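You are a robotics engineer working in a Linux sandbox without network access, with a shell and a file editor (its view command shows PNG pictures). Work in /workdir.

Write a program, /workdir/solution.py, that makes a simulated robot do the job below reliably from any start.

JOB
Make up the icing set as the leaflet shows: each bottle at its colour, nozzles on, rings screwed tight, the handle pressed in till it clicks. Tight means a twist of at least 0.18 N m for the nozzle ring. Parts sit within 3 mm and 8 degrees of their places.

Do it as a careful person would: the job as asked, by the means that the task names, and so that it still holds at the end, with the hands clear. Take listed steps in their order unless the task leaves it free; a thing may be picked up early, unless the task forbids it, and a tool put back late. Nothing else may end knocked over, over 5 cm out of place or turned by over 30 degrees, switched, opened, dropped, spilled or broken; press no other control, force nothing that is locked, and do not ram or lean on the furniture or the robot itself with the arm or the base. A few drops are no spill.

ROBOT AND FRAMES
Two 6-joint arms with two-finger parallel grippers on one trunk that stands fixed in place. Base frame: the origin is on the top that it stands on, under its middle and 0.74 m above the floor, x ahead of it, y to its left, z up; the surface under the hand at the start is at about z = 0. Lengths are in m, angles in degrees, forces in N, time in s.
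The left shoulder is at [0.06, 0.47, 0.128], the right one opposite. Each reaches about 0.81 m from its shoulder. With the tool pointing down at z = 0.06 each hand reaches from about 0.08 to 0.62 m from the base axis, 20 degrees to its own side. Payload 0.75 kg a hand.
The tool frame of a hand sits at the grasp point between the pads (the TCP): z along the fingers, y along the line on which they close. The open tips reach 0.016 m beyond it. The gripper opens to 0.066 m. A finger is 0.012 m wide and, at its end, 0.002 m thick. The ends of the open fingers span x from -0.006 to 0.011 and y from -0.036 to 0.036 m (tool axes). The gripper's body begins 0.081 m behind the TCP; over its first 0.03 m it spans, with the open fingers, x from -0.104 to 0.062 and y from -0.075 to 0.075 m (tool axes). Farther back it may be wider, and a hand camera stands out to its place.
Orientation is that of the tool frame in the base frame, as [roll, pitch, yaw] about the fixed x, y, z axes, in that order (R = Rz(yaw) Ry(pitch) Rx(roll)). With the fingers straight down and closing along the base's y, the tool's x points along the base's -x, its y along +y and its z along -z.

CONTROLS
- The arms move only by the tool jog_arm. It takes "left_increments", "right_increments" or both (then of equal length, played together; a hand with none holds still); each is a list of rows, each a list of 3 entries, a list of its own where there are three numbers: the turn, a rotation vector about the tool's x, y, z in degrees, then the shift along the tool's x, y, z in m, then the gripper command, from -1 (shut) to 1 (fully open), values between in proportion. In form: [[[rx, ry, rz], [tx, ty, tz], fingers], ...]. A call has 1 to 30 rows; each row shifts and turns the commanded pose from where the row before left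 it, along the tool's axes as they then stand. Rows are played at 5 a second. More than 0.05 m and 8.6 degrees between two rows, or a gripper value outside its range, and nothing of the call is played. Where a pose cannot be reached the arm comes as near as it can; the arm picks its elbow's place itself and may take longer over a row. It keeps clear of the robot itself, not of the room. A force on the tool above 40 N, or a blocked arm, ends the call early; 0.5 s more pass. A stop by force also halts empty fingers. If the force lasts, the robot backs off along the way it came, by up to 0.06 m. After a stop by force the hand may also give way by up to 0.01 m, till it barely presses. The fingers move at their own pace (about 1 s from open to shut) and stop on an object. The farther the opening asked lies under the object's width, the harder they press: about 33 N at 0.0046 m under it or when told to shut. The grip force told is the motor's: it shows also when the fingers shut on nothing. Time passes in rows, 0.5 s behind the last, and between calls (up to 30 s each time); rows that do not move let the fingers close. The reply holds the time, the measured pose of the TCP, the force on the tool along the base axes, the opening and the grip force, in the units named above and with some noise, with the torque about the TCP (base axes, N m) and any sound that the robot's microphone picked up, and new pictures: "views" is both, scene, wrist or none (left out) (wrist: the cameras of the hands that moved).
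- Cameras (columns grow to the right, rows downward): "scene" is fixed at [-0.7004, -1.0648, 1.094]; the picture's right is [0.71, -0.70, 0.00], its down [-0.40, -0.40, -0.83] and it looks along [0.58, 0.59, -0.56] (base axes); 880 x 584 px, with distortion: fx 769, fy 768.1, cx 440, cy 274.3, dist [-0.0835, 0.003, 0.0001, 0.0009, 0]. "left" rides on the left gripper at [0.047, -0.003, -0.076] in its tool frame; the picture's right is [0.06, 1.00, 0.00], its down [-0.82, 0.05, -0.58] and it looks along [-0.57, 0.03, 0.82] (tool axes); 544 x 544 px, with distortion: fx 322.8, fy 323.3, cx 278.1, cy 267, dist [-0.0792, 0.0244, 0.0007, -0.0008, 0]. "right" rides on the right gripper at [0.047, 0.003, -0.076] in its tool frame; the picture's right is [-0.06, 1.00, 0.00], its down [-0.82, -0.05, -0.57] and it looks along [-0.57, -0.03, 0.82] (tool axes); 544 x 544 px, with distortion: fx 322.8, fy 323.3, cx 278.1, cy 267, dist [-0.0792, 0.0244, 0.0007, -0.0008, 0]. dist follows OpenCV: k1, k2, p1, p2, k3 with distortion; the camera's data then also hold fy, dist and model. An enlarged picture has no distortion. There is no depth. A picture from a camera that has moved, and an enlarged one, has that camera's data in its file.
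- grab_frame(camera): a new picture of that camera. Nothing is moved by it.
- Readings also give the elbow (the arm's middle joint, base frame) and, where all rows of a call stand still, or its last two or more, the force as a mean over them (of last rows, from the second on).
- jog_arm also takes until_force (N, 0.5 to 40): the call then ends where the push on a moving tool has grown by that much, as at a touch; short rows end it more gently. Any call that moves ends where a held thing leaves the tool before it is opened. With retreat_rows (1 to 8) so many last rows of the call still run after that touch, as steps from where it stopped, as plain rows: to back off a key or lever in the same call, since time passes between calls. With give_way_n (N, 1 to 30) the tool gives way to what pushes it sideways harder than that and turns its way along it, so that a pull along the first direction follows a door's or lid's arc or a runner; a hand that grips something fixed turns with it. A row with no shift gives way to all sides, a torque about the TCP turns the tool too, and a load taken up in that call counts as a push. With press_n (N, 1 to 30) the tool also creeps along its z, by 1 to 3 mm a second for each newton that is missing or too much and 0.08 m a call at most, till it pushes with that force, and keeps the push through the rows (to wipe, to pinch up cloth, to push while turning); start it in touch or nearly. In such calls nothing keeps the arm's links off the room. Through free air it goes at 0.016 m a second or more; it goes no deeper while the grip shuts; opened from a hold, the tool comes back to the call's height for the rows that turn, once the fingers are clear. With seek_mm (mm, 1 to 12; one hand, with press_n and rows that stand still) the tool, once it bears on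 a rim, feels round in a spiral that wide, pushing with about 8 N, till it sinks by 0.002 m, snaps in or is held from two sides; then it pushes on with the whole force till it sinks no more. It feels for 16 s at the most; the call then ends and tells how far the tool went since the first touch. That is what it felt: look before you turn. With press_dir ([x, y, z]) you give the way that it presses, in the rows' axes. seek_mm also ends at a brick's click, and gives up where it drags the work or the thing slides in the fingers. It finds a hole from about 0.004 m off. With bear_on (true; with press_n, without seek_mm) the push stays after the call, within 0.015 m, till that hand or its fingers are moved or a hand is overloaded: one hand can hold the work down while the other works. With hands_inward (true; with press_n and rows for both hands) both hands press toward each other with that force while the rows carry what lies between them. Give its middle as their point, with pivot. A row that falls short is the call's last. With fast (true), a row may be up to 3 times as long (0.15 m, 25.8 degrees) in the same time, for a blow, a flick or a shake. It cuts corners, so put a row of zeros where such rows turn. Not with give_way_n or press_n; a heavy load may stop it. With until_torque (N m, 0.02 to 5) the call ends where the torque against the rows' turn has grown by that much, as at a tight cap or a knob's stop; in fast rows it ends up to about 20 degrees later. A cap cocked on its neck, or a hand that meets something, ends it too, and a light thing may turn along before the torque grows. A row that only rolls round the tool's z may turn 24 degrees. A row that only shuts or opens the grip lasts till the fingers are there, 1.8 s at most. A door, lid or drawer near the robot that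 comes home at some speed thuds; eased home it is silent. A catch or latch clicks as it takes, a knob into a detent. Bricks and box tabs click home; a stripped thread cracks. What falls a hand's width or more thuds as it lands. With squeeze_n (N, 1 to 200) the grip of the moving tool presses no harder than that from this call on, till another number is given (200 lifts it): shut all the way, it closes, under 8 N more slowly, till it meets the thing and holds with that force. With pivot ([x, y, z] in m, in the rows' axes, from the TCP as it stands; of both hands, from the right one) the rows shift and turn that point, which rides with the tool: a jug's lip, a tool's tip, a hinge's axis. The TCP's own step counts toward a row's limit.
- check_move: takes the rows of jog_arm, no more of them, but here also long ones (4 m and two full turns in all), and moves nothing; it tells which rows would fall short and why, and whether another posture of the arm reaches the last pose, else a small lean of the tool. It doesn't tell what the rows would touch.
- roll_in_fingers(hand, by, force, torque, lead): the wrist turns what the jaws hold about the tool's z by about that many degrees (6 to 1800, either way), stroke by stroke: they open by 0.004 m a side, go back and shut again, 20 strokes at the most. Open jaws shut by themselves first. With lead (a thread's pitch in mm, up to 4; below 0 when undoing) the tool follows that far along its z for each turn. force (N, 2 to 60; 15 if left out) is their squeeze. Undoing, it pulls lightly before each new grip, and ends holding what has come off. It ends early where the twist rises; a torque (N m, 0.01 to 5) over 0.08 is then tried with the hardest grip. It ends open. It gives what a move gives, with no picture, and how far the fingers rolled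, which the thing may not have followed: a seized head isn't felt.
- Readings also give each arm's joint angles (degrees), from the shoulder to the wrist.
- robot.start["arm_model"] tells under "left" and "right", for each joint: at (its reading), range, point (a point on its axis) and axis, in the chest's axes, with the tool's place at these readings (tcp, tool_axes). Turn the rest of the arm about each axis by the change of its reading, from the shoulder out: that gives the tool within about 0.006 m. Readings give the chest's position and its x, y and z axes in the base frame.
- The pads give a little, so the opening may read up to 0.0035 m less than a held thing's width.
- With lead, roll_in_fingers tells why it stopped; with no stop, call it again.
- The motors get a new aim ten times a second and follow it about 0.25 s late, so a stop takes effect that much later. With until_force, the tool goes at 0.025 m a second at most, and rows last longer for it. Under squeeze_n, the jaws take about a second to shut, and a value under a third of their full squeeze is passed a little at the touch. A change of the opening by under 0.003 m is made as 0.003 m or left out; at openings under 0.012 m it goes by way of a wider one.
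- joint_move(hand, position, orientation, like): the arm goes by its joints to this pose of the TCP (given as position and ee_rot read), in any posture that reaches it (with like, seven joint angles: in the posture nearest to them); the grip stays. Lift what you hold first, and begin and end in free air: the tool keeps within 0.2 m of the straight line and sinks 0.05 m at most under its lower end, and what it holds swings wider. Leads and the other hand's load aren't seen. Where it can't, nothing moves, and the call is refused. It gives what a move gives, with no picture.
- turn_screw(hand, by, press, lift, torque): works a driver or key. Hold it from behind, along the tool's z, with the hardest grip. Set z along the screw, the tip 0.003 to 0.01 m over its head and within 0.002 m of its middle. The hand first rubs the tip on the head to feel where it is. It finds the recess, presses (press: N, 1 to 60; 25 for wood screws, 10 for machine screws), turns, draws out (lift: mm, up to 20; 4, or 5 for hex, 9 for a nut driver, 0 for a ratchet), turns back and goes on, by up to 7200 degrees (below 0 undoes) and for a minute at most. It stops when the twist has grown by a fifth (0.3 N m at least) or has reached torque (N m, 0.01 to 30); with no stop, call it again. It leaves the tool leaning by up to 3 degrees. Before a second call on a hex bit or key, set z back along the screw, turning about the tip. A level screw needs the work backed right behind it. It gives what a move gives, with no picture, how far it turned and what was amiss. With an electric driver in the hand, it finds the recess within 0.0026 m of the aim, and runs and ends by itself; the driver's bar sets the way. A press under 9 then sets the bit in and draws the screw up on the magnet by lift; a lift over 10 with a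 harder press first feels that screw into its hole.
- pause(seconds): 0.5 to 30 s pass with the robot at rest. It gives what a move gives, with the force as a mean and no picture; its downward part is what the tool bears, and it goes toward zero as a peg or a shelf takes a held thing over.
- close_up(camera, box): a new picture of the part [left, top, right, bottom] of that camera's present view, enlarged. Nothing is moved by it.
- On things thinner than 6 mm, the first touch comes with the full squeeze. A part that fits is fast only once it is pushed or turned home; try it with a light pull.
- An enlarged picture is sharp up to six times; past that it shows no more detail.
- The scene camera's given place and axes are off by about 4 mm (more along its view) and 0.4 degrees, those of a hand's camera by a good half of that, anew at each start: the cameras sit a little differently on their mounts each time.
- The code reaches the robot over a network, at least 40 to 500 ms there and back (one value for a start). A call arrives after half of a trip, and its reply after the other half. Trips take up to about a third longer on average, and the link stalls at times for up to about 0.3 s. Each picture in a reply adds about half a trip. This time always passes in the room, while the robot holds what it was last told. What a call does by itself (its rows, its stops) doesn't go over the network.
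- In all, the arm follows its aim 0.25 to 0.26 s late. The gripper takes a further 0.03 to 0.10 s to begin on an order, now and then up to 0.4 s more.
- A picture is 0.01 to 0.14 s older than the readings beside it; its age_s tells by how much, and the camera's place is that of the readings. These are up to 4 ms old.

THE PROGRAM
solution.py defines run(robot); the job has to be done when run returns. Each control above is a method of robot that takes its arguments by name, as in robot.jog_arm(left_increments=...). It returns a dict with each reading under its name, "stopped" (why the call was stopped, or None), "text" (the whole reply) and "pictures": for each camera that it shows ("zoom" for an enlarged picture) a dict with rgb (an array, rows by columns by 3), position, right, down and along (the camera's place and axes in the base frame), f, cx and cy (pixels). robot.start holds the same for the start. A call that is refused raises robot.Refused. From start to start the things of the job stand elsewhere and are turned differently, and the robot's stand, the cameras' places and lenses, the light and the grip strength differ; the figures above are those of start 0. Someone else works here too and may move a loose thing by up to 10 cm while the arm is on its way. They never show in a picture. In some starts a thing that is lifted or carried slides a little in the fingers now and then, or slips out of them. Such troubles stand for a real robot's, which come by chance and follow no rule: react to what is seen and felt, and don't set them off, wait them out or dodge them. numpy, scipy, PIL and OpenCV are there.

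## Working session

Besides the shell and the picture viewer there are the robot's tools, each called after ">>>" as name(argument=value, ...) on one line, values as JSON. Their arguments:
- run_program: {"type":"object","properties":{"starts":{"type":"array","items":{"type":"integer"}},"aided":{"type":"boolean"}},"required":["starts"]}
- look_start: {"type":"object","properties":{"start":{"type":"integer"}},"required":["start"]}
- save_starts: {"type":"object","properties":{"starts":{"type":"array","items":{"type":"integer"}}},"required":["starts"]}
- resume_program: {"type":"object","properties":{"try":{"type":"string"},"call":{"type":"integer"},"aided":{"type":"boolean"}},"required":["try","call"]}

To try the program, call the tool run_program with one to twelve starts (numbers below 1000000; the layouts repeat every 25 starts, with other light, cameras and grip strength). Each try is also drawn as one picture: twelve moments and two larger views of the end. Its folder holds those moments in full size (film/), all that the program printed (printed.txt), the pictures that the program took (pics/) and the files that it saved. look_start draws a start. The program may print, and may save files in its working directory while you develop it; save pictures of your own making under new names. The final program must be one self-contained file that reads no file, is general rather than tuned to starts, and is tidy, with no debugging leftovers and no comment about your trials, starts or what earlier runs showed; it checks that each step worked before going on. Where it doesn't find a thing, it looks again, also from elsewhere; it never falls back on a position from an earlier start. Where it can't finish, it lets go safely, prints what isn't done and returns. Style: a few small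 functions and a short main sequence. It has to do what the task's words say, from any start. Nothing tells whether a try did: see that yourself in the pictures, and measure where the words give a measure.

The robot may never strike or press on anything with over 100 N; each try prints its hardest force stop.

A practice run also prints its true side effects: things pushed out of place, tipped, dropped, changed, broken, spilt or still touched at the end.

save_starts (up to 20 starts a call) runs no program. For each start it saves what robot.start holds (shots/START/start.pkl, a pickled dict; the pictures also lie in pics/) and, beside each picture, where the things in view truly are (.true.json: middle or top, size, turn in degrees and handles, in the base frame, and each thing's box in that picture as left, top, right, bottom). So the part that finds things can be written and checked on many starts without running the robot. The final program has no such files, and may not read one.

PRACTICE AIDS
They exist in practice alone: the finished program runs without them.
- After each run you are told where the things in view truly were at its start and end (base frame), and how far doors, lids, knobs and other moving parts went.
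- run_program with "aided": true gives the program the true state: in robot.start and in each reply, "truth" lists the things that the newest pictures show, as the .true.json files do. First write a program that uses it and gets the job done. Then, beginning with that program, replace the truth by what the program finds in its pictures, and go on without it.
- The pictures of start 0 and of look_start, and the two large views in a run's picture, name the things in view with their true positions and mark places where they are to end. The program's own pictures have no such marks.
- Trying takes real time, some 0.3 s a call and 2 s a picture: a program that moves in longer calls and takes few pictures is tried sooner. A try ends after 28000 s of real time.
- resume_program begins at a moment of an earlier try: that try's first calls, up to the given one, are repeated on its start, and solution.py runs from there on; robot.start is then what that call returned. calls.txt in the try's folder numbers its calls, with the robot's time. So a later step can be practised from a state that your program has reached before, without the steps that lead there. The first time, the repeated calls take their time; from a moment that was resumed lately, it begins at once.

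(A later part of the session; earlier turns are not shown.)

```bash
cd /workdir && cat src/a_*.py src/b_*.py src/c_*.py
```

```text
"""Make up the icing set: bottles, then nozzles, then rings, then the handle.

The arms calibrate themselves on the caddy. Every part is measured by fitting its outline to the hand
cameras' pictures: where it stands, how it sits in the fingers, and how it sits once it is let go.
"""
from collections import Counter, namedtuple
from contextlib import suppress
from itertools import groupby, product

import cv2
import numpy as np
from scipy.optimize import least_squares, linear_sum_assignment
from scipy.spatial.transform import Rotation
from scipy.special import softmax

inv, norm = np.linalg.inv, np.linalg.norm


class Trouble(Exception):
    """A step did not work out."""


class Stopped(Trouble):
    """A move ended early."""


# ---------------------------------------------------------------- poses (4 x 4 matrices, metres, degrees)

def shift(x=0.0, y=0.0, z=0.0):
    pose = np.eye(4)
    pose[:3, 3] = x, y, z
    return pose


def turn(x=0.0, y=0.0, z=0.0):
    pose = np.eye(4)
    pose[:3, :3] = cv2.Rodrigues(np.radians([x, y, z], dtype=float))[0]
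    return pose


def turn_of(pose):
    return np.degrees(Rotation.from_matrix(pose[:3, :3]).as_rotvec())


def step(six):
    return shift(*six[:3]) @ turn(*six[3:])


def nudged(pose, six):
    """The pose shifted, and turned about its own origin, along the base axes."""
    return shift(*pose[:3, 3]) @ step(six) @ shift(*-pose[:3, 3]) @ pose


def gap(pose, target):
    """The nudge that takes the pose to the target."""
    return np.r_[target[:3, 3] - pose[:3, 3], turn_of(target @ inv(pose))]


def apply(pose, points):
    return np.asarray(points) @ pose[:3, :3].T + pose[:3, 3]


def unit(vectors):
    return vectors / np.maximum(norm(vectors, axis=-1, keepdims=True), 1e-12)


def angle(a, b):
    return np.degrees(np.arccos(np.clip(a @ b, -1, 1)))


def bearing(vector):
    return np.degrees(np.arctan2(vector[1], vector[0]))


def downward(heading, lean=0.0):
    """Fingers down, with the camera looking toward the heading and the fingertips leaning that way."""
    return turn(z=heading) @ turn(y=180 - lean)


# ---------------------------------------------------------------- shapes (drawn in millimetres)

class Solid:
    """A convex body round the z axis, from (half width, height) pairs: round, or square with round corners."""

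    def __init__(self, profile, corner=None, spacing=0.002, half_length=None):
        around = (np.arange(32) + 0.5) * np.pi / 16
        out = np.c_[np.cos(around), np.sin(around)]
        rings = np.array([np.c_[np.sign(out) * [r, half_length or r] + (1.003 * out - np.sign(out)) * (corner or r),
                                np.full(32, z)] for r, z in profile]) / 1000
        along, up = np.roll(rings, -1, 1) - rings, np.diff(rings, axis=0)
        sides, cap = unit(np.cross(along[:-1], up)), np.tile([0, 0, 1.0], (1, 32, 1))
        faces = np.r_[-cap, sides, cap]
        self.corners, self.normals = rings.reshape(-1, 3), faces.reshape(-1, 3)[31:-31]
        self.offsets = (self.corners @ self.normals.T).max(0)
        edges = np.r_[np.c_[rings, along, faces[:-1], faces[1:]], np.c_[rings[:-1], up, sides, np.roll(sides, 1, 1)]]
        self.edges = np.array([np.r_[dot, edge[6:]] for edge in edges.reshape(-1, 12)
                               for dot in dots(edge[:3], edge[3:6], spacing)])
        self.sharp = (self.edges[:, 6:9] * self.edges[:, 9:]).sum(1) < 0.3

    def outline(self, eye):
        sight = eye - self.edges[:, :3]
        one, other = (sight * self.edges[:, 6:9]).sum(1) > 0, (sight * self.edges[:, 9:]).sum(1) > 0
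        return self.edges[(one != other) | (one & self.sharp), :6]

    def hides(self, points, eye):
        rate = (eye - points) @ self.normals.T + 1e-12
        crossing = (self.offsets - 0.0002 - points @ self.normals.T) / rate
        return np.where(rate < 0, crossing, 0).max(1, initial=0) < np.where(rate > 0, crossing, 1).min(1, initial=1)

    def distance(self, points):
        return (points @ self.normals.T - self.offsets).max(-1)


def dots(start, along, spacing):
    """Points on a line, each with the line's direction."""
    count = int(norm(along) / spacing + 0.8)
    return [np.r_[start + along * (i + 0.5) / count, unit(along)] for i in range(count)]


def circle(radius, z, count=32):
    around = np.arange(count) * 2 * np.pi / count
    c, s = np.cos(around), np.sin(around)
    return np.c_[c * radius / 1000, s * radius / 1000, np.full(count, z / 1000), -s, c, np.zeros(count)]


def rectangle(x, y, z, half_x, half_y, spacing=0.004):
    corners = np.array([[x + a * half_x, y + b * half_y, z] for a, b in QUADRANTS]) / 1000
    return np.vstack([dots(a, b - a, spacing) for a, b in zip(corners, np.roll(corners, -1, 0))])


class Shape:
    """A kind of thing: its solids, further edges that show on it, and facts about finding and handling it."""

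    def __init__(self, name, solids, marks=(), **facts):
        self.name, self.solids, self.marks = name, solids, list(marks)
        self.drawn, self.spare_grips, self.least_cue = solids, [], 0
        self.corners = np.vstack([solid.corners for solid in solids])
        self.middle = np.array([0, 0, self.corners[:, 2].max() / 2])
        self.radius = norm(self.corners - self.middle, axis=1).max()
        vars(self).update(facts)


QUADRANTS = ((1, 1), (-1, 1), (-1, -1), (1, -1))
COLOURS = ("yellow", "green", "blue", "pink")
TAGS = np.array([[0.052 * a, 0.087 * b, 0.0403] for a, b in QUADRANTS])
POCKETS = [shift(0.052 * a, 0.052 * b, 0.012) for a, b in QUADRANTS]
ANY_WAY, SQUARELY = range(0, 360, 6), range(0, 90, 6)

# A rest is a way to stand or lie: the point of the axis at the height "spot" is then at that level and shows the thing's cue.
Rest = namedtuple("Rest", "tilt spot level turns")
Grip = namedtuple("Grip", "height width depth every force")

CADDY = Shape("caddy", [Solid([(98, 0), (98, 40)], 0.1, 0.1), Solid([(12, 40), (12, 62)])],
              [rectangle(0, 0, 40, 98, 98, 0.007)] + [rectangle(52 * a, 52 * b, 40, 24, 24) for a, b in QUADRANTS]
              + [rectangle(*1000 * tag, 20, 6) for tag in TAGS], drawn=[])
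BOTTLE = Shape("bottle", [Solid([(20, 0), (23, 5.5), (23, 66), (15.4, 79)], 6.3),
                          Solid([(12.9, 79), (12.9, 88), (12.2, 91)]), Solid([(6.5, 91), (6.5, 96.5), (5, 99)])],
               [circle(3.5, 99.2, 16)], size=0.022,
               rests=[Rest(0, 0.038, 0.038, SQUARELY), Rest(90, 0.038, 0.023, ANY_WAY)],
               grip=Grip(0.058, 0.046, 0.008, 90, 20), seat=0, entry=0.028)
NOZZLE = Shape("nozzle", [Solid([(9, 1.2), (9, 11.7), (3.6, 32)])], [circle(11.6, 1.2, 48), circle(3, 32, 16)],
               cue="plain", size=0.0098, rests=[Rest(0, 0.002, 0.002, [0]), Rest(104.5, 0.013, 0.008, ANY_WAY)],
               grip=Grip(0.0115, 0.018, 0.010, 15, 20), seat=0.091, entry=0.008,
               spare_grips=[Grip(0.009, 0.018, 0.013, 15, 20)])
RING = Shape("ring", [Solid([(18, 0), (18, 17.8)])], [circle(9.7, 17.8), circle(13.5, 0)], cue="plain", size=0.014,
             rests=[Rest(0, 0.009, 0.009, [0]), Rest(90, 0.009, 0.018, ANY_WAY), Rest(180, 0.009, 0.009, [0])],
             grip=Grip(0.011, 0.036, 0.009, 15, 20), seat=0.0855, entry=0.026)
HANDLE = Shape("handle", [Solid([(3.5, 0), (5, 2.4), (5, 110)]), Solid([(9, 20), (9, 28)]),
                          Solid([(6, 108.2), (15, 114.3), (15, 127.6), (9, 132)])],
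               cue="plain", least_cue=0.33, size=0.012, rests=[Rest(0, 0.121, 0.129, [0]), Rest(86.3, 0.121, 0.0154, ANY_WAY)],
               grip=Grip(0.121, 0.030, 0.008, 15, 200), seat=0.0435, entry=0.019,
               spare_grips=[Grip(height, 0.010, 0.011, 15, 200) for height in (0.07, 0.045)])
BLOCK = Shape("block", [Solid([(28, 0), (28, 28)], 0.1, 0.003)], [circle(5.7, 28)],
              cue="dark", size=0.004, rests=[Rest(0, 0.028, 0.028, SQUARELY)])
LEAFLET = Shape("leaflet", [Solid([(141, 0), (0.2, 265)], 0.1, 0.01, half_length=210)])
TRUNK = Shape("trunk", [Solid([(52, 0), (52, 60), (32, 95)])])
POLE = Shape("pole", [Solid([(23, 0), (23, 500)], spacing=0.5)])
FOOT = Shape("arm's foot", [Solid([(106, 0), (106, 20)]), Solid([(70, 20), (60, 160)])])
HEEL = Shape("arm's heel", [Solid([(60, 0), (60, 70)], 15)])


def resting(rest, place, heading):
    return shift(*place) @ shift(z=rest.level) @ turn(z=heading) @ turn(y=rest.tilt) @ shift(z=-rest.spot)


class Thing:
    def __init__(self, shape, pose=None, colour=None):
        self.shape, self.pose, self.colour = shape, pose, colour

    def __str__(self):
        return f"{self.colour} bottle" if self.shape is BOTTLE else self.shape.name

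    @property
    def middle(self):
        return apply(self.pose, self.shape.middle)

    def hides(self, points, eye):
        hidden = norm(np.cross(unit(points - eye), self.middle - eye), axis=1) < self.shape.radius
        if hidden.any():
            local = apply(inv(self.pose), np.r_[[eye], points[hidden]])
            hidden[hidden] = np.any([solid.hides(local[1:], local[0]) for solid in self.shape.solids], 0)
        return hidden

    def distance(self, points):
        """How near the points come to the thing; above 0.03 it is only a lower limit."""
        rough = norm(points - self.middle, axis=1) - self.shape.radius
        local = apply(inv(self.pose), points[rough < 0.03])
        return min(solid.distance(local).min(initial=0.03) for solid in self.shape.solids)


# ---------------------------------------------------------------- pictures

PALETTE = {"wood": (0.23, 0.4), "plain": (-0.03, 0.03), "yellow": (0.18, 1.25), "green": (-0.48, 0.68),
           "blue": (-0.38, -0.38), "pink": (0.45, -0.06)}


def sample(image, pixels):
    grid = np.clip(pixels, -9, 9999).astype(np.float32).reshape(len(pixels), -1, 2) if pixels.size else None
    values = np.zeros(0) if grid is None else cv2.remap(image, grid, None, cv2.INTER_LINEAR, borderMode=cv2.BORDER_REPLICATE)
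    return values.reshape(pixels.shape[:-1] + image.shape[2:])


def blur(image, width):
    return cv2.GaussianBlur(np.float32(image), (0, 0), width)


def camera_pose(picture):
    axes = Rotation.from_matrix(np.transpose([picture["right"], picture["down"], picture["along"]]))
    return shift(*picture["position"]) @ turn(*axes.as_rotvec(degrees=True))


class View:
    """A picture, its camera's pose, and which of its pixels the fingers leave free."""

    def __init__(self, picture, pose):
        self.pose = pose
        self.focal = np.array([picture["f"], picture.get("fy", picture["f"])])
        self.centre = np.array([picture["cx"], picture["cy"]])
        self.dist = np.array(picture.get("dist", np.zeros(5)), float)
        self.log = blur(np.log(picture["rgb"] + 20.0), 0.7)
        self.free = np.pad(np.ones(np.array(self.log.shape[:2]) - 6, np.uint8), 3)
        tone = np.log(blur(picture["rgb"], 1) + 8)
        hues = -np.diff(tone)
        casts = np.r_[(hues - PALETTE["wood"])[norm(hues - PALETTE["wood"], axis=-1) < 0.22], np.zeros((5000, 2))]
        unlike = np.float32([norm(hues - np.median(casts, 0) - hue, axis=-1) for hue in PALETTE.values()])
        self.cues = dict(zip(PALETTE, np.uint8(255 * softmax(-(unlike / 0.24) ** 2, axis=0))))
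        self.cues["dark"] = np.uint8(255 * np.clip(3 * (blur(tone.mean(2), 8) - tone.mean(2)) - 0.3, 0, 1))

    def project(self, points, pose=None):
        local = apply(inv(self.pose if pose is None else pose), points)
        x, y = np.moveaxis(local[..., :2] / np.maximum(local[..., 2:], 0.003), -1, 0)
        k1, k2, p1, p2, k3 = self.dist
        r2 = np.minimum(x * x + y * y, 2)
        scale = 1 + r2 * (k1 + r2 * (k2 + r2 * k3)) + 2 * np.clip(p1 * y + p2 * x, -0.01, 0.01)
        return np.stack([x * scale + p2 * r2, y * scale + p1 * r2], -1) * self.focal + self.centre

    def rays(self, pixels):
        flat = cv2.undistortPoints(((pixels - self.centre) / self.focal).reshape(-1, 1, 2), np.eye(3), self.dist)[:, 0]
        return unit(np.c_[flat, np.ones(len(flat))]) @ self.pose[:3, :3].T

    def blot(self, mask, points, rim=0):
        """Clear the mask where the convex body with these corners shows."""
        points = points[apply(inv(self.pose), points)[:, 2] > 0.003]
        if len(points) > 2:
            hull = cv2.convexHull(np.int32(np.clip(self.project(points), -9999, 9999).round()))
            cv2.fillConvexPoly(mask, hull, 0)
            cv2.polylines(mask, [hull], True, 0, 2 * rim + 1)

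    def without(self, things):
        mask = self.free.copy()
        for thing in things:
            for solid in thing.shape.solids:
                self.blot(mask, apply(thing.pose, solid.corners), 2)
        return mask

    def outline(self, shape, pose, others=()):
        """The shape's visible edge points, their pixels and the edges' normals in the picture."""
        edges = np.vstack([solid.outline((inv(pose) @ self.pose)[:3, 3]) for solid in shape.drawn] + shape.marks)
        edges = edges[sample(self.free, self.project(apply(pose, edges[:, :3]))) > 0]
        for thing in [Thing(shape, pose), *others]:
            edges = edges[~thing.hides(apply(pose, edges[:, :3]), self.pose[:3, 3])]
        pixels = self.project(apply(pose, edges[:, :3]))
        along = unit(self.project(apply(pose, edges[:, :3] + 1e-4 * edges[:, 3:])) - pixels)
        return edges[:, :3], pixels, np.c_[along[:, 1], -along[:, 0]]

    def nearest_edges(self, pixels, normals, reach):
        """How far along each normal the best edge lies, and how strong it is."""
        steps = np.arange(-reach - 1, reach + 1.1, 0.5)
        probes = pixels[:, None] + normals[:, None] * steps[:, None]
        profile = sample(self.log, probes)
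        slope = norm(profile[:, 2:] - profile[:, :-2], axis=-1) * sample(self.free, probes)[:, 1:-1]
        before, here, after, steps = slope[:, :-2], slope[:, 1:-1], slope[:, 2:], steps[2:-2]
        peaks = here * (here > before) * (here >= after)
        best = np.arange(len(pixels)), ((np.minimum(peaks, 0.1) + 0.1 * peaks) * np.exp(-0.5 * (steps / reach) ** 2)).argmax(1)
        between = (after - before)[best] / np.maximum((2 * here - before - after)[best], 1e-6)
        return steps[best[1]] + 0.25 * np.clip(between, -1, 1), peaks[best]

    def follows(self, shape, pose, others):
        """For each stretch of the shape's outline, whether an edge of the picture lies there and runs the same way."""
        _, pixels, normals = self.outline(shape, pose, others)
        offsets, strength = self.nearest_edges(pixels, normals, 2)
        edge, along = pixels + normals * offsets[:, None], normals[:, ::-1] * [1, -1]
        slant = norm(sample(self.log, edge + along) - sample(self.log, edge - along), axis=-1) / 2
        hits = (abs(offsets) < 1) & (strength > 0.025) & (slant < 0.6 * strength)
        return hits[np.unique(pixels // 2, axis=0, return_index=True)[1]]

    def search(self, shape, poses, reach, others=()):
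        """Slide each pose's outline over the picture; gives the pose that fits best, slid to where it does."""
        slopes = [cv2.Sobel(blur(self.log, 1.3), -1, a, 1 - a) * self.free[..., None] / 8 for a in (1, 0)]
        slides, best, best_score = np.mgrid[-reach:reach + 1:2, -reach:reach + 1:2].reshape(2, -1).T, poses[0], 0
        for pose in poses:
            points, pixels, normals = self.outline(shape, pose, others)
            few = slice(None, None, len(points) // 100 + 1)
            across = sum(sample(slopes[i], pixels[None, few] + slides[:, None]) * normals[few, i:i + 1] for i in (0, 1))
            scores = np.minimum(norm(across, axis=-1), 0.06).sum(1) / (len(points[few]) + 10)
            if scores.max() > best_score:
                was, now = self.rays(pixels.mean(0) + np.array([[0, 0], slides[scores.argmax()]]))
                drop = apply(pose, points)[:, 2].mean() - self.pose[2, 3]
                best, best_score = shift(*drop * (now / now[2] - was / was[2])) @ pose, scores.max()
        return best


def fit(views, shape, pose, slack, others=(), frame=None, reach=8):
    """Fit the shape's outline to the pictures; slack is how far it may shift and turn in the frame.

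    Gives its pose, and the share of the outline that then lies on edges."""
    frame = shift(*apply(pose, shape.middle)) if frame is None else frame
    local, change = inv(frame) @ pose, np.zeros(6)
    for span in (reach, reach, (reach + 2) // 2, 3, 2, 2):
        poses, rows = [frame @ step((change + bit) * slack) @ local for bit in np.eye(7, 6) * 1e-3], []
        for view in views:
            points, pixels, normals = view.outline(shape, poses[6], others)
            rates = [((view.project(apply(moved, points)) - pixels) * normals).sum(1) * 1e3 for moved in poses[:6]]
            rows.append(np.transpose([*view.nearest_edges(pixels, normals, span), *rates]))
        rows, more = np.vstack(rows), np.zeros(6)
        offsets, strength, rates = rows[:, 0], rows[:, 1], rows[:, 2:]
        for width in np.geomspace(span, span / 4, 6):
            weighted = rates.T * np.clip(strength / 0.06 - 0.3, 0, 1) / (1 + ((offsets - rates @ more) / width) ** 2) ** 2
            more = np.linalg.solve(weighted @ rates + np.eye(6), weighted @ offsets - change)
        change += more
    on_edge = (abs(offsets - rates @ more) < 1) & (strength > 0.025)
    return frame @ step(change * slack) @ local, on_edge.sum() / max(len(on_edge), 40)
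```

```bash
cd /workdir && cat src/d_*.py src/f_*.py
```

```text
# ---------------------------------------------------------------- arms

OPEN, EMPTY = 0.066, 0.005
FINGER = np.array([[8, -1.5, 17.5], [-7.5, -1.5, 17.5], [-17, -1.5, -60], [8, 5, 17.5], [20, 45, -40], [20, 45, -60]]) / 1000
STRETCH, MOST_WRIST = 0.596, 121
ERROR_SIZES = np.array([[0.8, 0.5, 0.5, 3, 3, 3],                      # joints
                        [0.005, 0.004, 0.004, 0.15, 0.15, 0.1],        # base
                        [0.002, 0.002, 0.003, 0.25, 0.25, 0.25]])      # camera


class Arm:
    """One arm. Poses given to it and read from it are true ones: its own errors are allowed for here."""

    def __init__(self, robot, side):
        self.robot, self.side, self.reply = robot, side, robot.start
        model = robot.start["arm_model"][side]
        joints = np.array([model["point"][1], model["point"][3], model["point"][5], model["tcp"]])
        self.shoulder = joints[0] + robot.start["chest position"]
        self.lengths = norm(np.diff(joints, axis=0), axis=1)
        self.sign = np.sign(self.shoulder[1])
        self.mount = inv(self.reading) @ camera_pose(robot.start["pictures"][side])
        self.errors, self.rest = np.zeros((3, 6)), shift(0.28, 0.47 * self.sign, 0.3) @ downward(0)
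        self.aim, self.goal, self.trim, self.opening = self.reading, self.reading, np.zeros(6), OPEN
        self.part, self.held, self.heard, self.tried_leans = None, None, "", []
        self.anchor()

    @property
    def reading(self):
        roll, pitch, yaw = self.reply[self.side + "_ee_rot"]
        return shift(*self.reply[self.side + "_position"]) @ turn(z=yaw) @ turn(y=pitch) @ turn(x=roll)

    @property
    def pose(self):
        return self.corrected(self.reading, self.errors)

    @property
    def width(self):
        return self.reply[self.side + "_width"]

    def links(self, joints):
        """The poses of elbow, wrist and tool."""
        elbow = shift(*self.shoulder) @ turn(z=joints[0]) @ turn(y=joints[1]) @ shift(z=self.lengths[0])
        wrist = elbow @ turn(y=joints[2]) @ shift(z=self.lengths[1]) @ turn(z=joints[3])
        return elbow, wrist, wrist @ turn(y=joints[4]) @ turn(z=joints[5]) @ shift(z=self.lengths[2])

    def to_wrist(self, pose):
        return pose[:3, 3] - self.lengths[2] * pose[:3, 2] - self.shoulder

    def joints(self, pose):
        wrist, (upper, fore, _) = self.to_wrist(pose), self.lengths
        bend = np.arccos(np.clip((wrist @ wrist - upper ** 2 - fore ** 2) / (2 * upper * fore), -1, 1))
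        pitch = bearing([wrist[2], norm(wrist[:2])]) - bearing([upper + fore * np.cos(bend), fore * np.sin(bend)])
        hand = inv(turn(z=bearing(wrist)) @ turn(y=pitch + np.degrees(bend))) @ pose
        return np.array([bearing(wrist), pitch, np.degrees(bend), bearing(hand[:2, 2]),
                         bearing([hand[2, 2], norm(hand[:2, 2])]), bearing([-hand[2, 0], hand[2, 1]])])

    def corrected(self, pose, errors):
        """The pose with these errors added: the offsets of the joints and of the arm's base."""
        joints = self.joints(pose)
        base = nudged(shift(*self.shoulder), errors[1]) @ shift(*-self.shoulder)
        return base @ self.links(joints + errors[0])[2] @ inv(self.links(joints)[2]) @ pose

    def reading_for(self, pose):
        reading = self.corrected(pose, -self.errors)
        return nudged(reading, gap(self.corrected(reading, self.errors), pose))

    def camera(self, reading, errors):
        return self.corrected(reading, errors) @ self.mount @ step(errors[2])

    def outboard(self, pose):
        """How far elbow, wrist or tool stick out to the side, where there may be a wall."""
        return max(abs(link[1, 3]) for link in self.links(self.joints(pose))) - abs(self.shoulder[1])

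    def reaches(self, pose):
        reading = self.reading_for(pose)
        _, pitch, bend, roll, wrist, spin = self.joints(reading)
        return (norm(self.to_wrist(reading)) < STRETCH and pitch < 78 and bend < 158 and abs(roll) < 110
                and 15 < wrist < MOST_WRIST and abs(spin) < 168 and self.outboard(reading) < 0.13)

    def within_reach(self, pose, pivot=None):
        """The pose, tipped about the pivot toward the shoulder as far as is needed to reach it."""
        pivot = pose[:3, 3] if pivot is None else pivot
        tip = shift(*pivot) @ turn(*unit(np.cross(pivot - self.shoulder, [0, 0, 1]))) @ shift(*-pivot)
        for _ in range(80):
            reading = self.reading_for(pose)
            if norm(self.to_wrist(reading)) < STRETCH and self.joints(reading)[4] < MOST_WRIST:
                break
            pose = tip @ pose
        return pose

    def line(self, start, end, pace):
        """Poses along a straight line, turning the way that the joints allow."""
        first, last = self.joints(start), self.joints(end)
        count = int(max(norm(end[:3, 3] - start[:3, 3]) / pace, abs(last - first).max() / 7)) + 1
        poses = []
        for share in np.arange(1, count) / count:
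            pose = self.links(first + (last - first) * share)[2]
            pose[:3, 3] = start[:3, 3] + (end[:3, 3] - start[:3, 3]) * share
            poses.append(self.within_reach(pose))
        return poses + [end]

    def lead(self, last, joints):
        """How far the command has to run ahead of the soft joints, against weight and friction, to take them on from last."""
        elbow, wrist, tool = (norm(link[:2, 3] - self.shoulder[:2]) for link in self.links(joints))
        hand = 0.8 * wrist + 0.2 * tool
        sag = np.array([0, 2.2 * hand, 1.5 * (hand - np.sign(joints[1]) * elbow), 0, 0, 0])
        return (0.65 * sag + [0.06, 0, 0.1, 0.12, 0.18, 0.12]) * np.clip((joints - last) / 0.05, -1, 1) - sag

    def row(self, start, end):
        return [turn_of(inv(start) @ end).tolist(), (inv(start) @ end)[:3, 3].tolist(), 2 * self.opening / OPEN - 1]

    def aims(self, poses):
        """The commands that take the tool through these poses, from the present one on."""
        aims, path = [self.aim], [self.joints(self.reading)] * 4 + [self.joints(self.reading_for(pose)) for pose in poses]
        for last, joints in zip(path, path[4:]):
            whole = gap(aims[-1], nudged(self.links(joints + self.lead(last, joints))[2], self.trim))
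            count = int(max(norm(whole[:3]) / 0.045, norm(whole[3:]) / 8.4)) + 1
            aims += [nudged(aims[-1], whole * (i + 1) / count) for i in range(count)]
        return aims

    def allows(self, poses, margin=0.0):
        """Whether the robot would take the tool through these poses and round the last, once the other arm has made way."""
        aims = self.aims(poses)
        around = [shift(*corner) @ aims[-1] for corner in np.multiply(QUADRANTS, margin)]
        aims = aims[:1] + aims[:0:-(len(aims) // 26 + 1)][::-1] + around
        text = self.robot.check_move(**{self.side + "_increments": list(map(self.row, aims, aims[1:]))})["text"]
        return max(map(self.outboard, aims[1:])) < 0.145 and ("short" not in text or "other arm" in text)

    def play(self, poses, opening=None, **options):
        """Take the tool through these poses, and then the fingers to the opening."""
        aims = self.aims(poses)
        rows = list(map(self.row, aims, aims[1:]))
        self.aim, self.goal, self.opening = aims[-1], poses[-1], self.opening if opening is None else opening
        rows.append([[0, 0, 0], [0, 0, 0], 2 * self.opening / OPEN - 1])
        for first in range(0, len(rows), 30):
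            self.reply = self.robot.jog_arm(**{self.side + "_increments": rows[first:first + 30]}, **options)
            self.heard += str(self.reply.get("heard", ""))
            if said(self.reply).count('|'): note("SAID", said(self.reply))
            if self.reply["stopped"] or "out of reach" in self.reply["text"]:
                self.aim, self.goal, self.trim = self.reading, self.pose, np.zeros(6)
                raise Stopped(self.reply["stopped"] or f"the {self.side} arm fell short")

    def anchor(self):
        """Give the command as an absolute pose, since rows only add to it and a stop changes it."""
        angles = Rotation.from_matrix(self.aim[:3, :3]).as_euler("xyz", degrees=True)
        with suppress(self.robot.Refused):
            self.reply = self.robot.joint_move(hand=self.side, position=self.aim[:3, 3].tolist(), orientation=angles.tolist(),
                                               like=self.reply[self.side + "_joint angles"])

    def move(self, target, pace=0.035):
        self.play(self.line(self.goal, target, pace))

    def rise(self, height):
        self.goal = shift(z=max(self.pose[2, 3] - self.goal[2, 3], 0)) @ self.goal
        self.move(self.within_reach(shift(z=height) @ self.goal), 0.015)

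    def settle(self, target, point=(0, 0, 0), by_way_of=0.008):
        """Come down to the target, trimming away what the soft joints leave short at that point of the tool."""
        for height in (by_way_of, 0, 0, 0, 0):
            self.trim += gap(self.pose, self.goal) * [0.8, 0.8, 0.6, 0.6, 0.6, 0.6]
            self.move(self.within_reach(shift(z=height) @ target, apply(shift(z=height) @ target, point)), 0.01)
            miss = norm((apply(self.goal, point) - apply(self.pose, point)) * [1, 1, 0.45])
            note("   settle", height, (apply(self.goal, point) - apply(self.pose, point)) * 1000, gap(self.pose, self.goal)[3:])
            if miss < 0.001 and not height:
                break
            if miss > 0.0065 + height:
                raise Trouble(f"something is in the {self.side} hand's way")

    def grip(self, opening, **options):
        self.play([self.pose], min(opening, OPEN), **options)

    def twist(self):
        """The torque with which the wrist turns the tool clockwise."""
        replies = [self.reply, self.robot.pause(seconds=0.5)]
        return -np.mean([reply[self.side + "_torque"] for reply in replies], 0) @ self.reading[:3, 2]

    def look(self):
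        picture = self.robot.grab_frame(camera=self.side)["pictures"][self.side]
        view = View(picture, np.eye(4))
        view.arm, view.reading = self, camera_pose(picture) @ inv(self.mount)
        view.pose = self.camera(view.reading, self.errors)
        for sign in (1, -1):
            finger = (FINGER + [0, self.width / 2, 0]) * [1, sign, 1]
            view.blot(view.free, apply(self.corrected(view.reading, self.errors), finger))
        return view

    def vantage(self, point, heading, lean, distance):
        """A pose from which the hand's camera sees the point clear of the fingers."""
        pose = shift(*point) @ downward(heading, lean) @ shift(*np.array([0.26, 0, -0.97]) * distance - self.mount[:3, 3])
        return self.within_reach(pose, np.array(point))


# ---------------------------------------------------------------- choosing grasps and paths

def loft(front, back, spacing):
    """Points on a body that runs between two rectangles (z, x from, x to, y from, y to), in millimetres."""
    points = []
    for z, x0, x1, y0, y1 in np.linspace(front, back, (front[0] - back[0]) // spacing + 2):
        xs, ys = (np.linspace(a, b, int((b - a) / spacing) + 2) for a, b in ((x0, x1), (y0, y1)))
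        points += [(x, y, z) for x in xs for y in ys if z == front[0] or x in (x0, x1) or y in (y0, y1)]
    return np.array(points) / 1000


FINGER_BODY = np.r_[loft((16, -6, 7, 0, 2), (-48, -27, 27, 0, 26), 8), loft((-48, -27, 27, 0, 26), (-73, -22, 22, 0, 26), 14)]
HAND_BODY = np.r_[loft((-70, -25, 25, -80, 80), (-106, -33, 33, -80, 80), 15),
                  loft((-68, 38, 66, -14, 14), (-98, 38, 66, -14, 14), 11),
                  loft((-92, -112, -60, -30, 30), (-145, -112, -30, -30, 30), 18),
                  loft((-106, -40, 35, -35, 35), (-235, -50, 50, -50, 50), 25)]
LEANS = sorted(range(-170, 181, 10), key=abs)
END_ON = range(-50, 0, 10)                                             # leans at which the camera looks along a held part
LANES = (1, 0.18, 0.11, 0.04)
AMPLE, PLAY, STROKE_STEP = 0.012, 0.012, 4


def room(pose, opening, things, load=np.zeros((0, 3))):
    """How much room a hand and its load have in that pose."""
    finger = FINGER_BODY + [0, opening / 2, 0]
    points = apply(pose, np.r_[finger, finger * [1, -1, 1], HAND_BODY, load])
    return min([points[:, 2].min() + 0.006] + [thing.distance(points) for thing in things])


def hold_for(grip, lean):
    """The tool's pose in the frame of a part that it holds."""
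    return shift(z=grip.height) @ downward(0, lean) @ shift(z=-grip.depth)


def best_spin(arm, grip, pose, hold, things):
    """Of the turns about its axis that leave a part alike, the one that gives the hand most room: (room, turn)."""
    best = -1, np.eye(4)
    for by in range(0, 360, grip.every):
        tool = pose @ turn(z=by) @ hold
        merit = AMPLE if abs(tool[2, 1]) < 0.14 and tool[2, 2] < -0.25 else -1
        strain = 1e-5 * abs(arm.joints(tool)[5]) + 0.02 * max(norm(arm.to_wrist(tool)) - 0.56, 0)
        for rise in (0, 0.05, 0.025, 0.09):
            if merit - strain > best[0]:
                above = shift(z=rise) @ tool
                above = arm.within_reach(above) if rise > 0.05 else above
                merit = min(merit, room(above, grip.width + PLAY, things) if arm.reaches(above) else -1)
        if merit - strain > best[0]:
            best = merit - strain, turn(z=by)
    return best


Plan = namedtuple("Plan", "merit part grip arm lean hold")


def plan_move(arms, part, grip, goal, things):
    """The arm and the hold with which the part can best be taken to the goal."""
    best = Plan(-1, part, grip, None, None, None)
    for lean, arm in product(LEANS, arms):
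        cost = (5e-5 * abs(lean) + 0.4 * grip.height ** 2 * (lean in END_ON)
                + 0.002 * (norm(goal[:3, 3] - arm.shoulder) + arm.tried_leans.count(lean)))
        hold, merit, needed = hold_for(grip, lean), AMPLE, max(best.merit + cost, -0.001)
        for pose in (goal, part.pose):
            if merit > needed:
                there, spin = best_spin(arm, grip, pose, hold, things)
                merit = min(merit, there)
        if merit > needed and any(arm.allows(route(arm, part.pose @ spin @ hold, 0.2, lane), 0.005) for lane in LANES):
            best = Plan(merit - cost, part, grip, arm, lean, spin @ hold)
    return best


def plan_stroke(arms, ring, things):
    """The arm that can turn the ring farthest in one stroke, and the tool's poses on it in the ring's frame."""
    strokes = []
    for lean, arm in product((0, 4, 10, 20, 30), sorted(arms, key=lambda arm: norm(arm.shoulder - ring.middle))):
        holds = [shift(z=0.003) @ turn(z=-by) @ hold_for(RING.grip, lean) for by in range(0, 720, STROKE_STEP)]
        for free, run in groupby(holds, lambda hold: arm.reaches(ring.pose @ hold) and room(ring.pose @ hold, OPEN, things) > 0.006):
            strokes.append((arm, list(run) * int(free)))
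        if max(len(holds) for _, holds in strokes) * STROKE_STEP > 140:
            break
    return max(strokes, key=lambda stroke: len(stroke[1]))


def route(arm, target, height, lane):
    """Poses up to the height, across the table within a lane along its middle, and down to the target."""
    up, over = (arm.within_reach(shift(np.clip(pose[0, 3], 0.28 - lane, 0.28 + lane) - pose[0, 3], 0,
                                       max(height - pose[2, 3], 0)) @ pose) for pose in (arm.goal, target))
    corners = [arm.goal, up, over, target]
    return [pose for start, end in zip(corners, corners[1:]) for pose in arm.line(start, end, 0.03)]


def travel(arm, target, things):
    """Go to the target, as low as will keep the hand and what it holds clear of the things."""
    load = apply(arm.held, arm.part.shape.corners[::4]) if arm.part else np.zeros((0, 3))
    enough = min(0.025, *(room(pose, max(arm.opening, arm.width), things, load) - 0.002 for pose in (arm.goal, target)))
    best = -1, None
    arm.anchor()
    for height, lane in product(np.arange(0.07 if arm.part else 0.13, 0.35, 0.03), LANES):
        poses = route(arm, target, height, lane)
        least = min(room(pose, max(arm.opening, arm.width), things, load) for pose in poses)
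        if least > best[0] and arm.allows(poses):
            best = least, poses
        if best[0] >= enough:
            break
    note("  travel", best[0], enough, height, lane)
    if best[1] is None:
        raise Trouble(f"the {arm.side} arm finds no way")
    arm.trim = np.zeros(6)
    arm.play(best[1])
```

```bash
cd /workdir && cat src/g_*.py
```

```text
# ---------------------------------------------------------------- what is on the table

TABLE_VIEWS = ((0.47, 0.16, 0, 0), (0.27, 0.12, -20, -12), (0.1, 0.14, -90, -5), (0.14, 0.3, -130, -12),
               (0.27, 0.42, 0, -12), (0.45, 0.44, 0, -5))
CADDY_VIEWS = ((0, 20, 0.33), (70, 5, 0.3), (130, -20, 0.28), (0, -10, 0.28), (-60, 10, 0.3), (-120, -25, 0.29))
STOCK = [(BOTTLE, colour) for colour in COLOURS] + [(shape, None) for shape in (RING, HANDLE, BLOCK, NOZZLE)]
FLOORS = (0, POCKETS[0][2, 3], TAGS[0, 2])                             # the table, a pocket, the caddy's top
IN_SEAT = np.array([0.001, 0.001, 0.002, 2, 2, 2])


class Seat(Thing):
    """A part as it is to sit in the made-up set, with its place in the caddy's frame."""

    def __init__(self, shape, below):
        super().__init__(shape)
        self.place, self.tried, self.filled, self.fast = below @ shift(z=shape.seat), False, False, False

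    @property
    def done(self):
        return self.fast if self.shape in (RING, HANDLE) else self.filled

    def agrees(self, pose):
        off = gap(self.pose, pose)
        return norm(off[:2]) < 0.005 and off[2] < 0.004 and angle(pose[:3, 2], self.pose[:3, 2]) < 7

    def perches(self):
        """Poses in which the part may be caught askew on the seat."""
        return [shift(z=self.shape.entry * share) @ self.pose @ turn(z=by) @ turn(y=tilt) @ turn(z=-by)
                for share, tilt, by in product((0.3, 1), (8, 22), range(0, 360, 24))]


class Bench:
    """The arms, and what is known of the caddy, its seats and the loose things."""

    def __init__(self, robot):
        self.robot, self.arms = robot, [Arm(robot, side) for side in ("left", "right")]
        self.body = [Thing(TRUNK, np.eye(4)), Thing(POLE, shift(0.012, 0, 0.06) @ turn(y=-19))]
        for x, y, _ in (arm.shoulder for arm in self.arms):
            self.body += [Thing(FOOT, shift(x, y)), Thing(HEEL, shift(x - 0.13, y))]
        self.caddy, self.loose = Thing(CADDY), []
        self.seats = [Seat(*pair) for pair in product((BOTTLE, NOZZLE, RING), POCKETS)] + [Seat(HANDLE, np.eye(4))]

    def seated(self):
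        return [seat for seat in self.seats if seat.filled]

    def things(self, *but):
        things = [self.caddy, *self.body, *self.loose, *self.seated()]
        return [thing for thing in things if thing not in but and thing.pose is not None]

    def parts_for(self, seat):
        """The loose parts that suit the seat; only the one that is caught on it, if there is one."""
        parts = [thing for thing in self.loose if str(thing) == str(seat)]
        return [part for part in parts if norm(part.middle - seat.middle) < 0.04] or parts

    def due(self):
        """The unfinished seats of the kind whose turn it is."""
        left = [seat for seat in self.seats if not seat.done]
        return [seat for seat in left if seat.shape is left[0].shape]

    def nearer_arm(self, point):
        return min(self.arms, key=lambda arm: norm(arm.shoulder - point))

    def urgency(self, seat):
        """A seat whose part has gone astray comes first, then the one farthest from the arm on whose side its parts are."""
        arm = self.nearer_arm(sum(part.middle for part in self.parts_for(seat)))
        return seat.tried, norm(seat.middle - arm.shoulder)

    def progress(self):
        return sum(int(seat.filled) + int(seat.fast) for seat in self.seats)

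    def clicked(self):
        return any(sound in arm.heard for arm in self.arms for sound in ("snap", "click"))

    def place_caddy(self, pose):
        self.caddy.pose = pose
        for seat in self.seats:
            seat.pose = pose @ seat.place

    def move_seat(self, seat, by):
        seat.pose = shift(*by) @ seat.pose
        seat.place = inv(self.caddy.pose) @ seat.pose

    def check_caddy(self, view):
        """Bring the caddy's pose up to date, if enough of it shows in the picture."""
        others = self.things(self.caddy) + [Thing(view.arm.part.shape, view.arm.pose @ view.arm.held)]
        pose, quality = fit([view], CADDY, self.caddy.pose, RESTING / 5, others)
        shows = len(view.outline(CADDY, pose, others)[0]) > 30
        note(" caddy", quality, len(view.outline(CADDY, pose, others)[0]), gap(self.caddy.pose, pose) * MM)
        if shows and quality < 0.5:
            raise Trouble("the caddy has been moved")
        self.place_caddy(pose if shows else self.caddy.pose)

    def make_way(self, worker=None):
        """Send all arms but the worker to rest."""
        for arm in self.arms:
            if arm is not worker and not np.allclose(arm.goal, arm.rest):
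                travel(arm, arm.rest, self.things())

    def draw_near(self, arm, seat, aside=0):
        """Bring the hand's camera close to the seat."""
        self.make_way(arm)
        travel(arm, arm.vantage(seat.middle, bearing(seat.middle - arm.shoulder) + aside, 0, 0.21), self.things())

    def close_looks(self, seat):
        arm = self.nearer_arm(seat.middle)
        for aside in (0, 80 * arm.sign):
            self.draw_near(arm, seat, aside)
            yield arm.look()

    def shows(self, seat, views, enough):
        """Whether the pictures show a part sitting right in the seat."""
        others = [self.caddy] + [other for other in self.seated() if other is not seat]
        pose, quality = fit(clearest(views, seat.shape, seat.pose, others), seat.shape, seat.pose, IN_SEAT, others, reach=4)
        note("  seat", seat, quality, gap(seat.pose, pose) * MM, len(views))
        return quality > enough and seat.agrees(pose)

    def tour(self, stops):
        """Each arm in turn takes pictures from its stops and goes back to rest."""
        views = []
        for arm in self.arms:
            for stop in stops(arm):
                with suppress(Stopped):
                    arm.move(arm.vantage(*stop))
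                views.append(arm.look())
            arm.anchor()
            arm.move(arm.rest)
        return views

    def table_tour(self, attempt):
        aside = 0.03 * np.sin(2.4 * attempt)
        return self.tour(lambda arm: [([x, (y + aside) * arm.sign, 0], (heading + 600 * aside) * arm.sign, lean, 0.38)
                                      for x, y, heading, lean in TABLE_VIEWS])

    def caddy_tour(self, pose, stops):
        middle = apply(pose, CADDY.middle)
        return self.tour(lambda arm: [(middle, bearing(middle - arm.shoulder) + heading * arm.sign, lean, distance)
                                      for heading, lean, distance in stops])

    def survey(self, attempt):
        """Look over the whole table, at each attempt from other places."""
        self.arms[1].move(self.arms[1].rest)
        views = self.table_tour(attempt)
        if self.caddy.pose is None:
            views += self.get_bearings(views)
        else:
            views += self.caddy_tour(self.caddy.pose, CADDY_VIEWS[::3 if attempt < 2 else 1])
            self.review_caddy(views)
        self.take_stock(views)
        if Counter(str(seat) for seat in self.seats if not seat.filled) - Counter(map(str, self.loose)):
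            self.make_way()
            self.take_stock(views + self.table_tour(attempt + 1))

    def get_bearings(self, views):
        """Find the caddy, calibrate the arms on it and read its colour tags. Gives the further pictures taken."""
        guess = find_caddy(views, [])
        more = self.caddy_tour(guess, CADDY_VIEWS)
        pose, errors = calibrate(self.arms, views + more, guess)
        self.place_caddy(pose)
        for arm in self.arms:
            arm.errors = errors[arm]
        for view in views + more:
            view.pose = view.arm.camera(view.reading, view.arm.errors)
        tags = apply(self.caddy.pose, TAGS)
        votes = [np.mean([sample(view.cues[colour] * view.free, view.project(tags)) for view in more], 0) for colour in COLOURS]
        for colour, pocket in zip(COLOURS, linear_sum_assignment(votes, maximize=True)[1]):
            self.seats[pocket].colour = colour
        return more

    def review_caddy(self, views):
        """See where the caddy stands now, and whether the parts that could come off it are there."""
        seated = self.seated()
        pose, quality = fit(clearest(views, CADDY, self.caddy.pose, seated), CADDY, self.caddy.pose, RESTING, seated)
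        note("SURVEY caddy", quality, gap(self.caddy.pose, pose) * MM)
        if quality < 0.6:
            pose = find_caddy(views, seated)
            pose = pose @ turn(z=180 * (pose[:, 0] @ self.caddy.pose[:, 0] < 0))
        self.place_caddy(pose)
        for index, seat in reversed(list(enumerate(self.seats))):
            if seat.tried and not seat.fast and not any(above.filled for above in self.seats[index + 4:12:4]):
                seat.filled = (self.shows(seat, views, 0.6)
                               or any(self.shows(seat, [view], 0.68) for view in self.close_looks(seat)))

    def bare_top(self, spacing):
        """Points on the caddy where a fallen part may have come to lie."""
        grid = np.mgrid[-0.088:0.094:spacing, -0.088:0.094:spacing, 0.04:0.041].reshape(3, -1).T
        points = apply(self.caddy.pose, grid[norm(grid[:, None] - TAGS, axis=2).min(1) > 0.03])
        return [point for point in points if all(seat.distance(point[None]) > 0.006 for seat in self.seated())]

    def find(self, views, shape, colour):
        """The loose things of one kind. If one may have gone astray, the caddy is searched as well as the table."""
        seats = [seat for seat in self.seats if (seat.shape, seat.colour) == (shape, colour)]
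        wanted, known = sum(not seat.filled for seat in seats) if seats else 1, self.things()
        tried = [seat for seat in seats if seat.tried]
        candidates = by_cue(views, shape, colour, known, FLOORS if colour and tried else [0]) if wanted else []
        if tried and len(sift(candidates, shape, colour, known, 0.72)) < wanted:
            candidates += by_outline(views, shape, [seat for seat in tried if not seat.filled], self.bare_top(shape.size), known)
        return sift(candidates, shape, colour, known, 0.62)[:wanted]

    def take_stock(self, views):
        """Find all the loose things. A handle that stands upright has its block under it."""
        self.loose = []
        self.loose.append(Thing(LEAFLET, find_leaflet(views, self.things())[0]))
        for shape, colour in STOCK:
            self.loose += self.find(views, shape, colour)
        for handle in self.parts_for(self.seats[-1]):
            if handle.pose[2, 2] > 0.9 and handle.pose[2, 3] < 0.02:
                self.loose = [thing for thing in self.loose if thing.shape is not BLOCK]
                poses = [shift(*handle.pose[:2, 3]) @ turn(z=by) for by in SQUARELY]
                self.loose.append(Thing(BLOCK, match(views, BLOCK, poses, self.things())[0]))
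        note("STOCK", [(str(t), (t.middle * 1000).round().tolist(), round(angle(t.pose[:3, 2], np.array([0, 0, 1])))) for t in self.loose])
```

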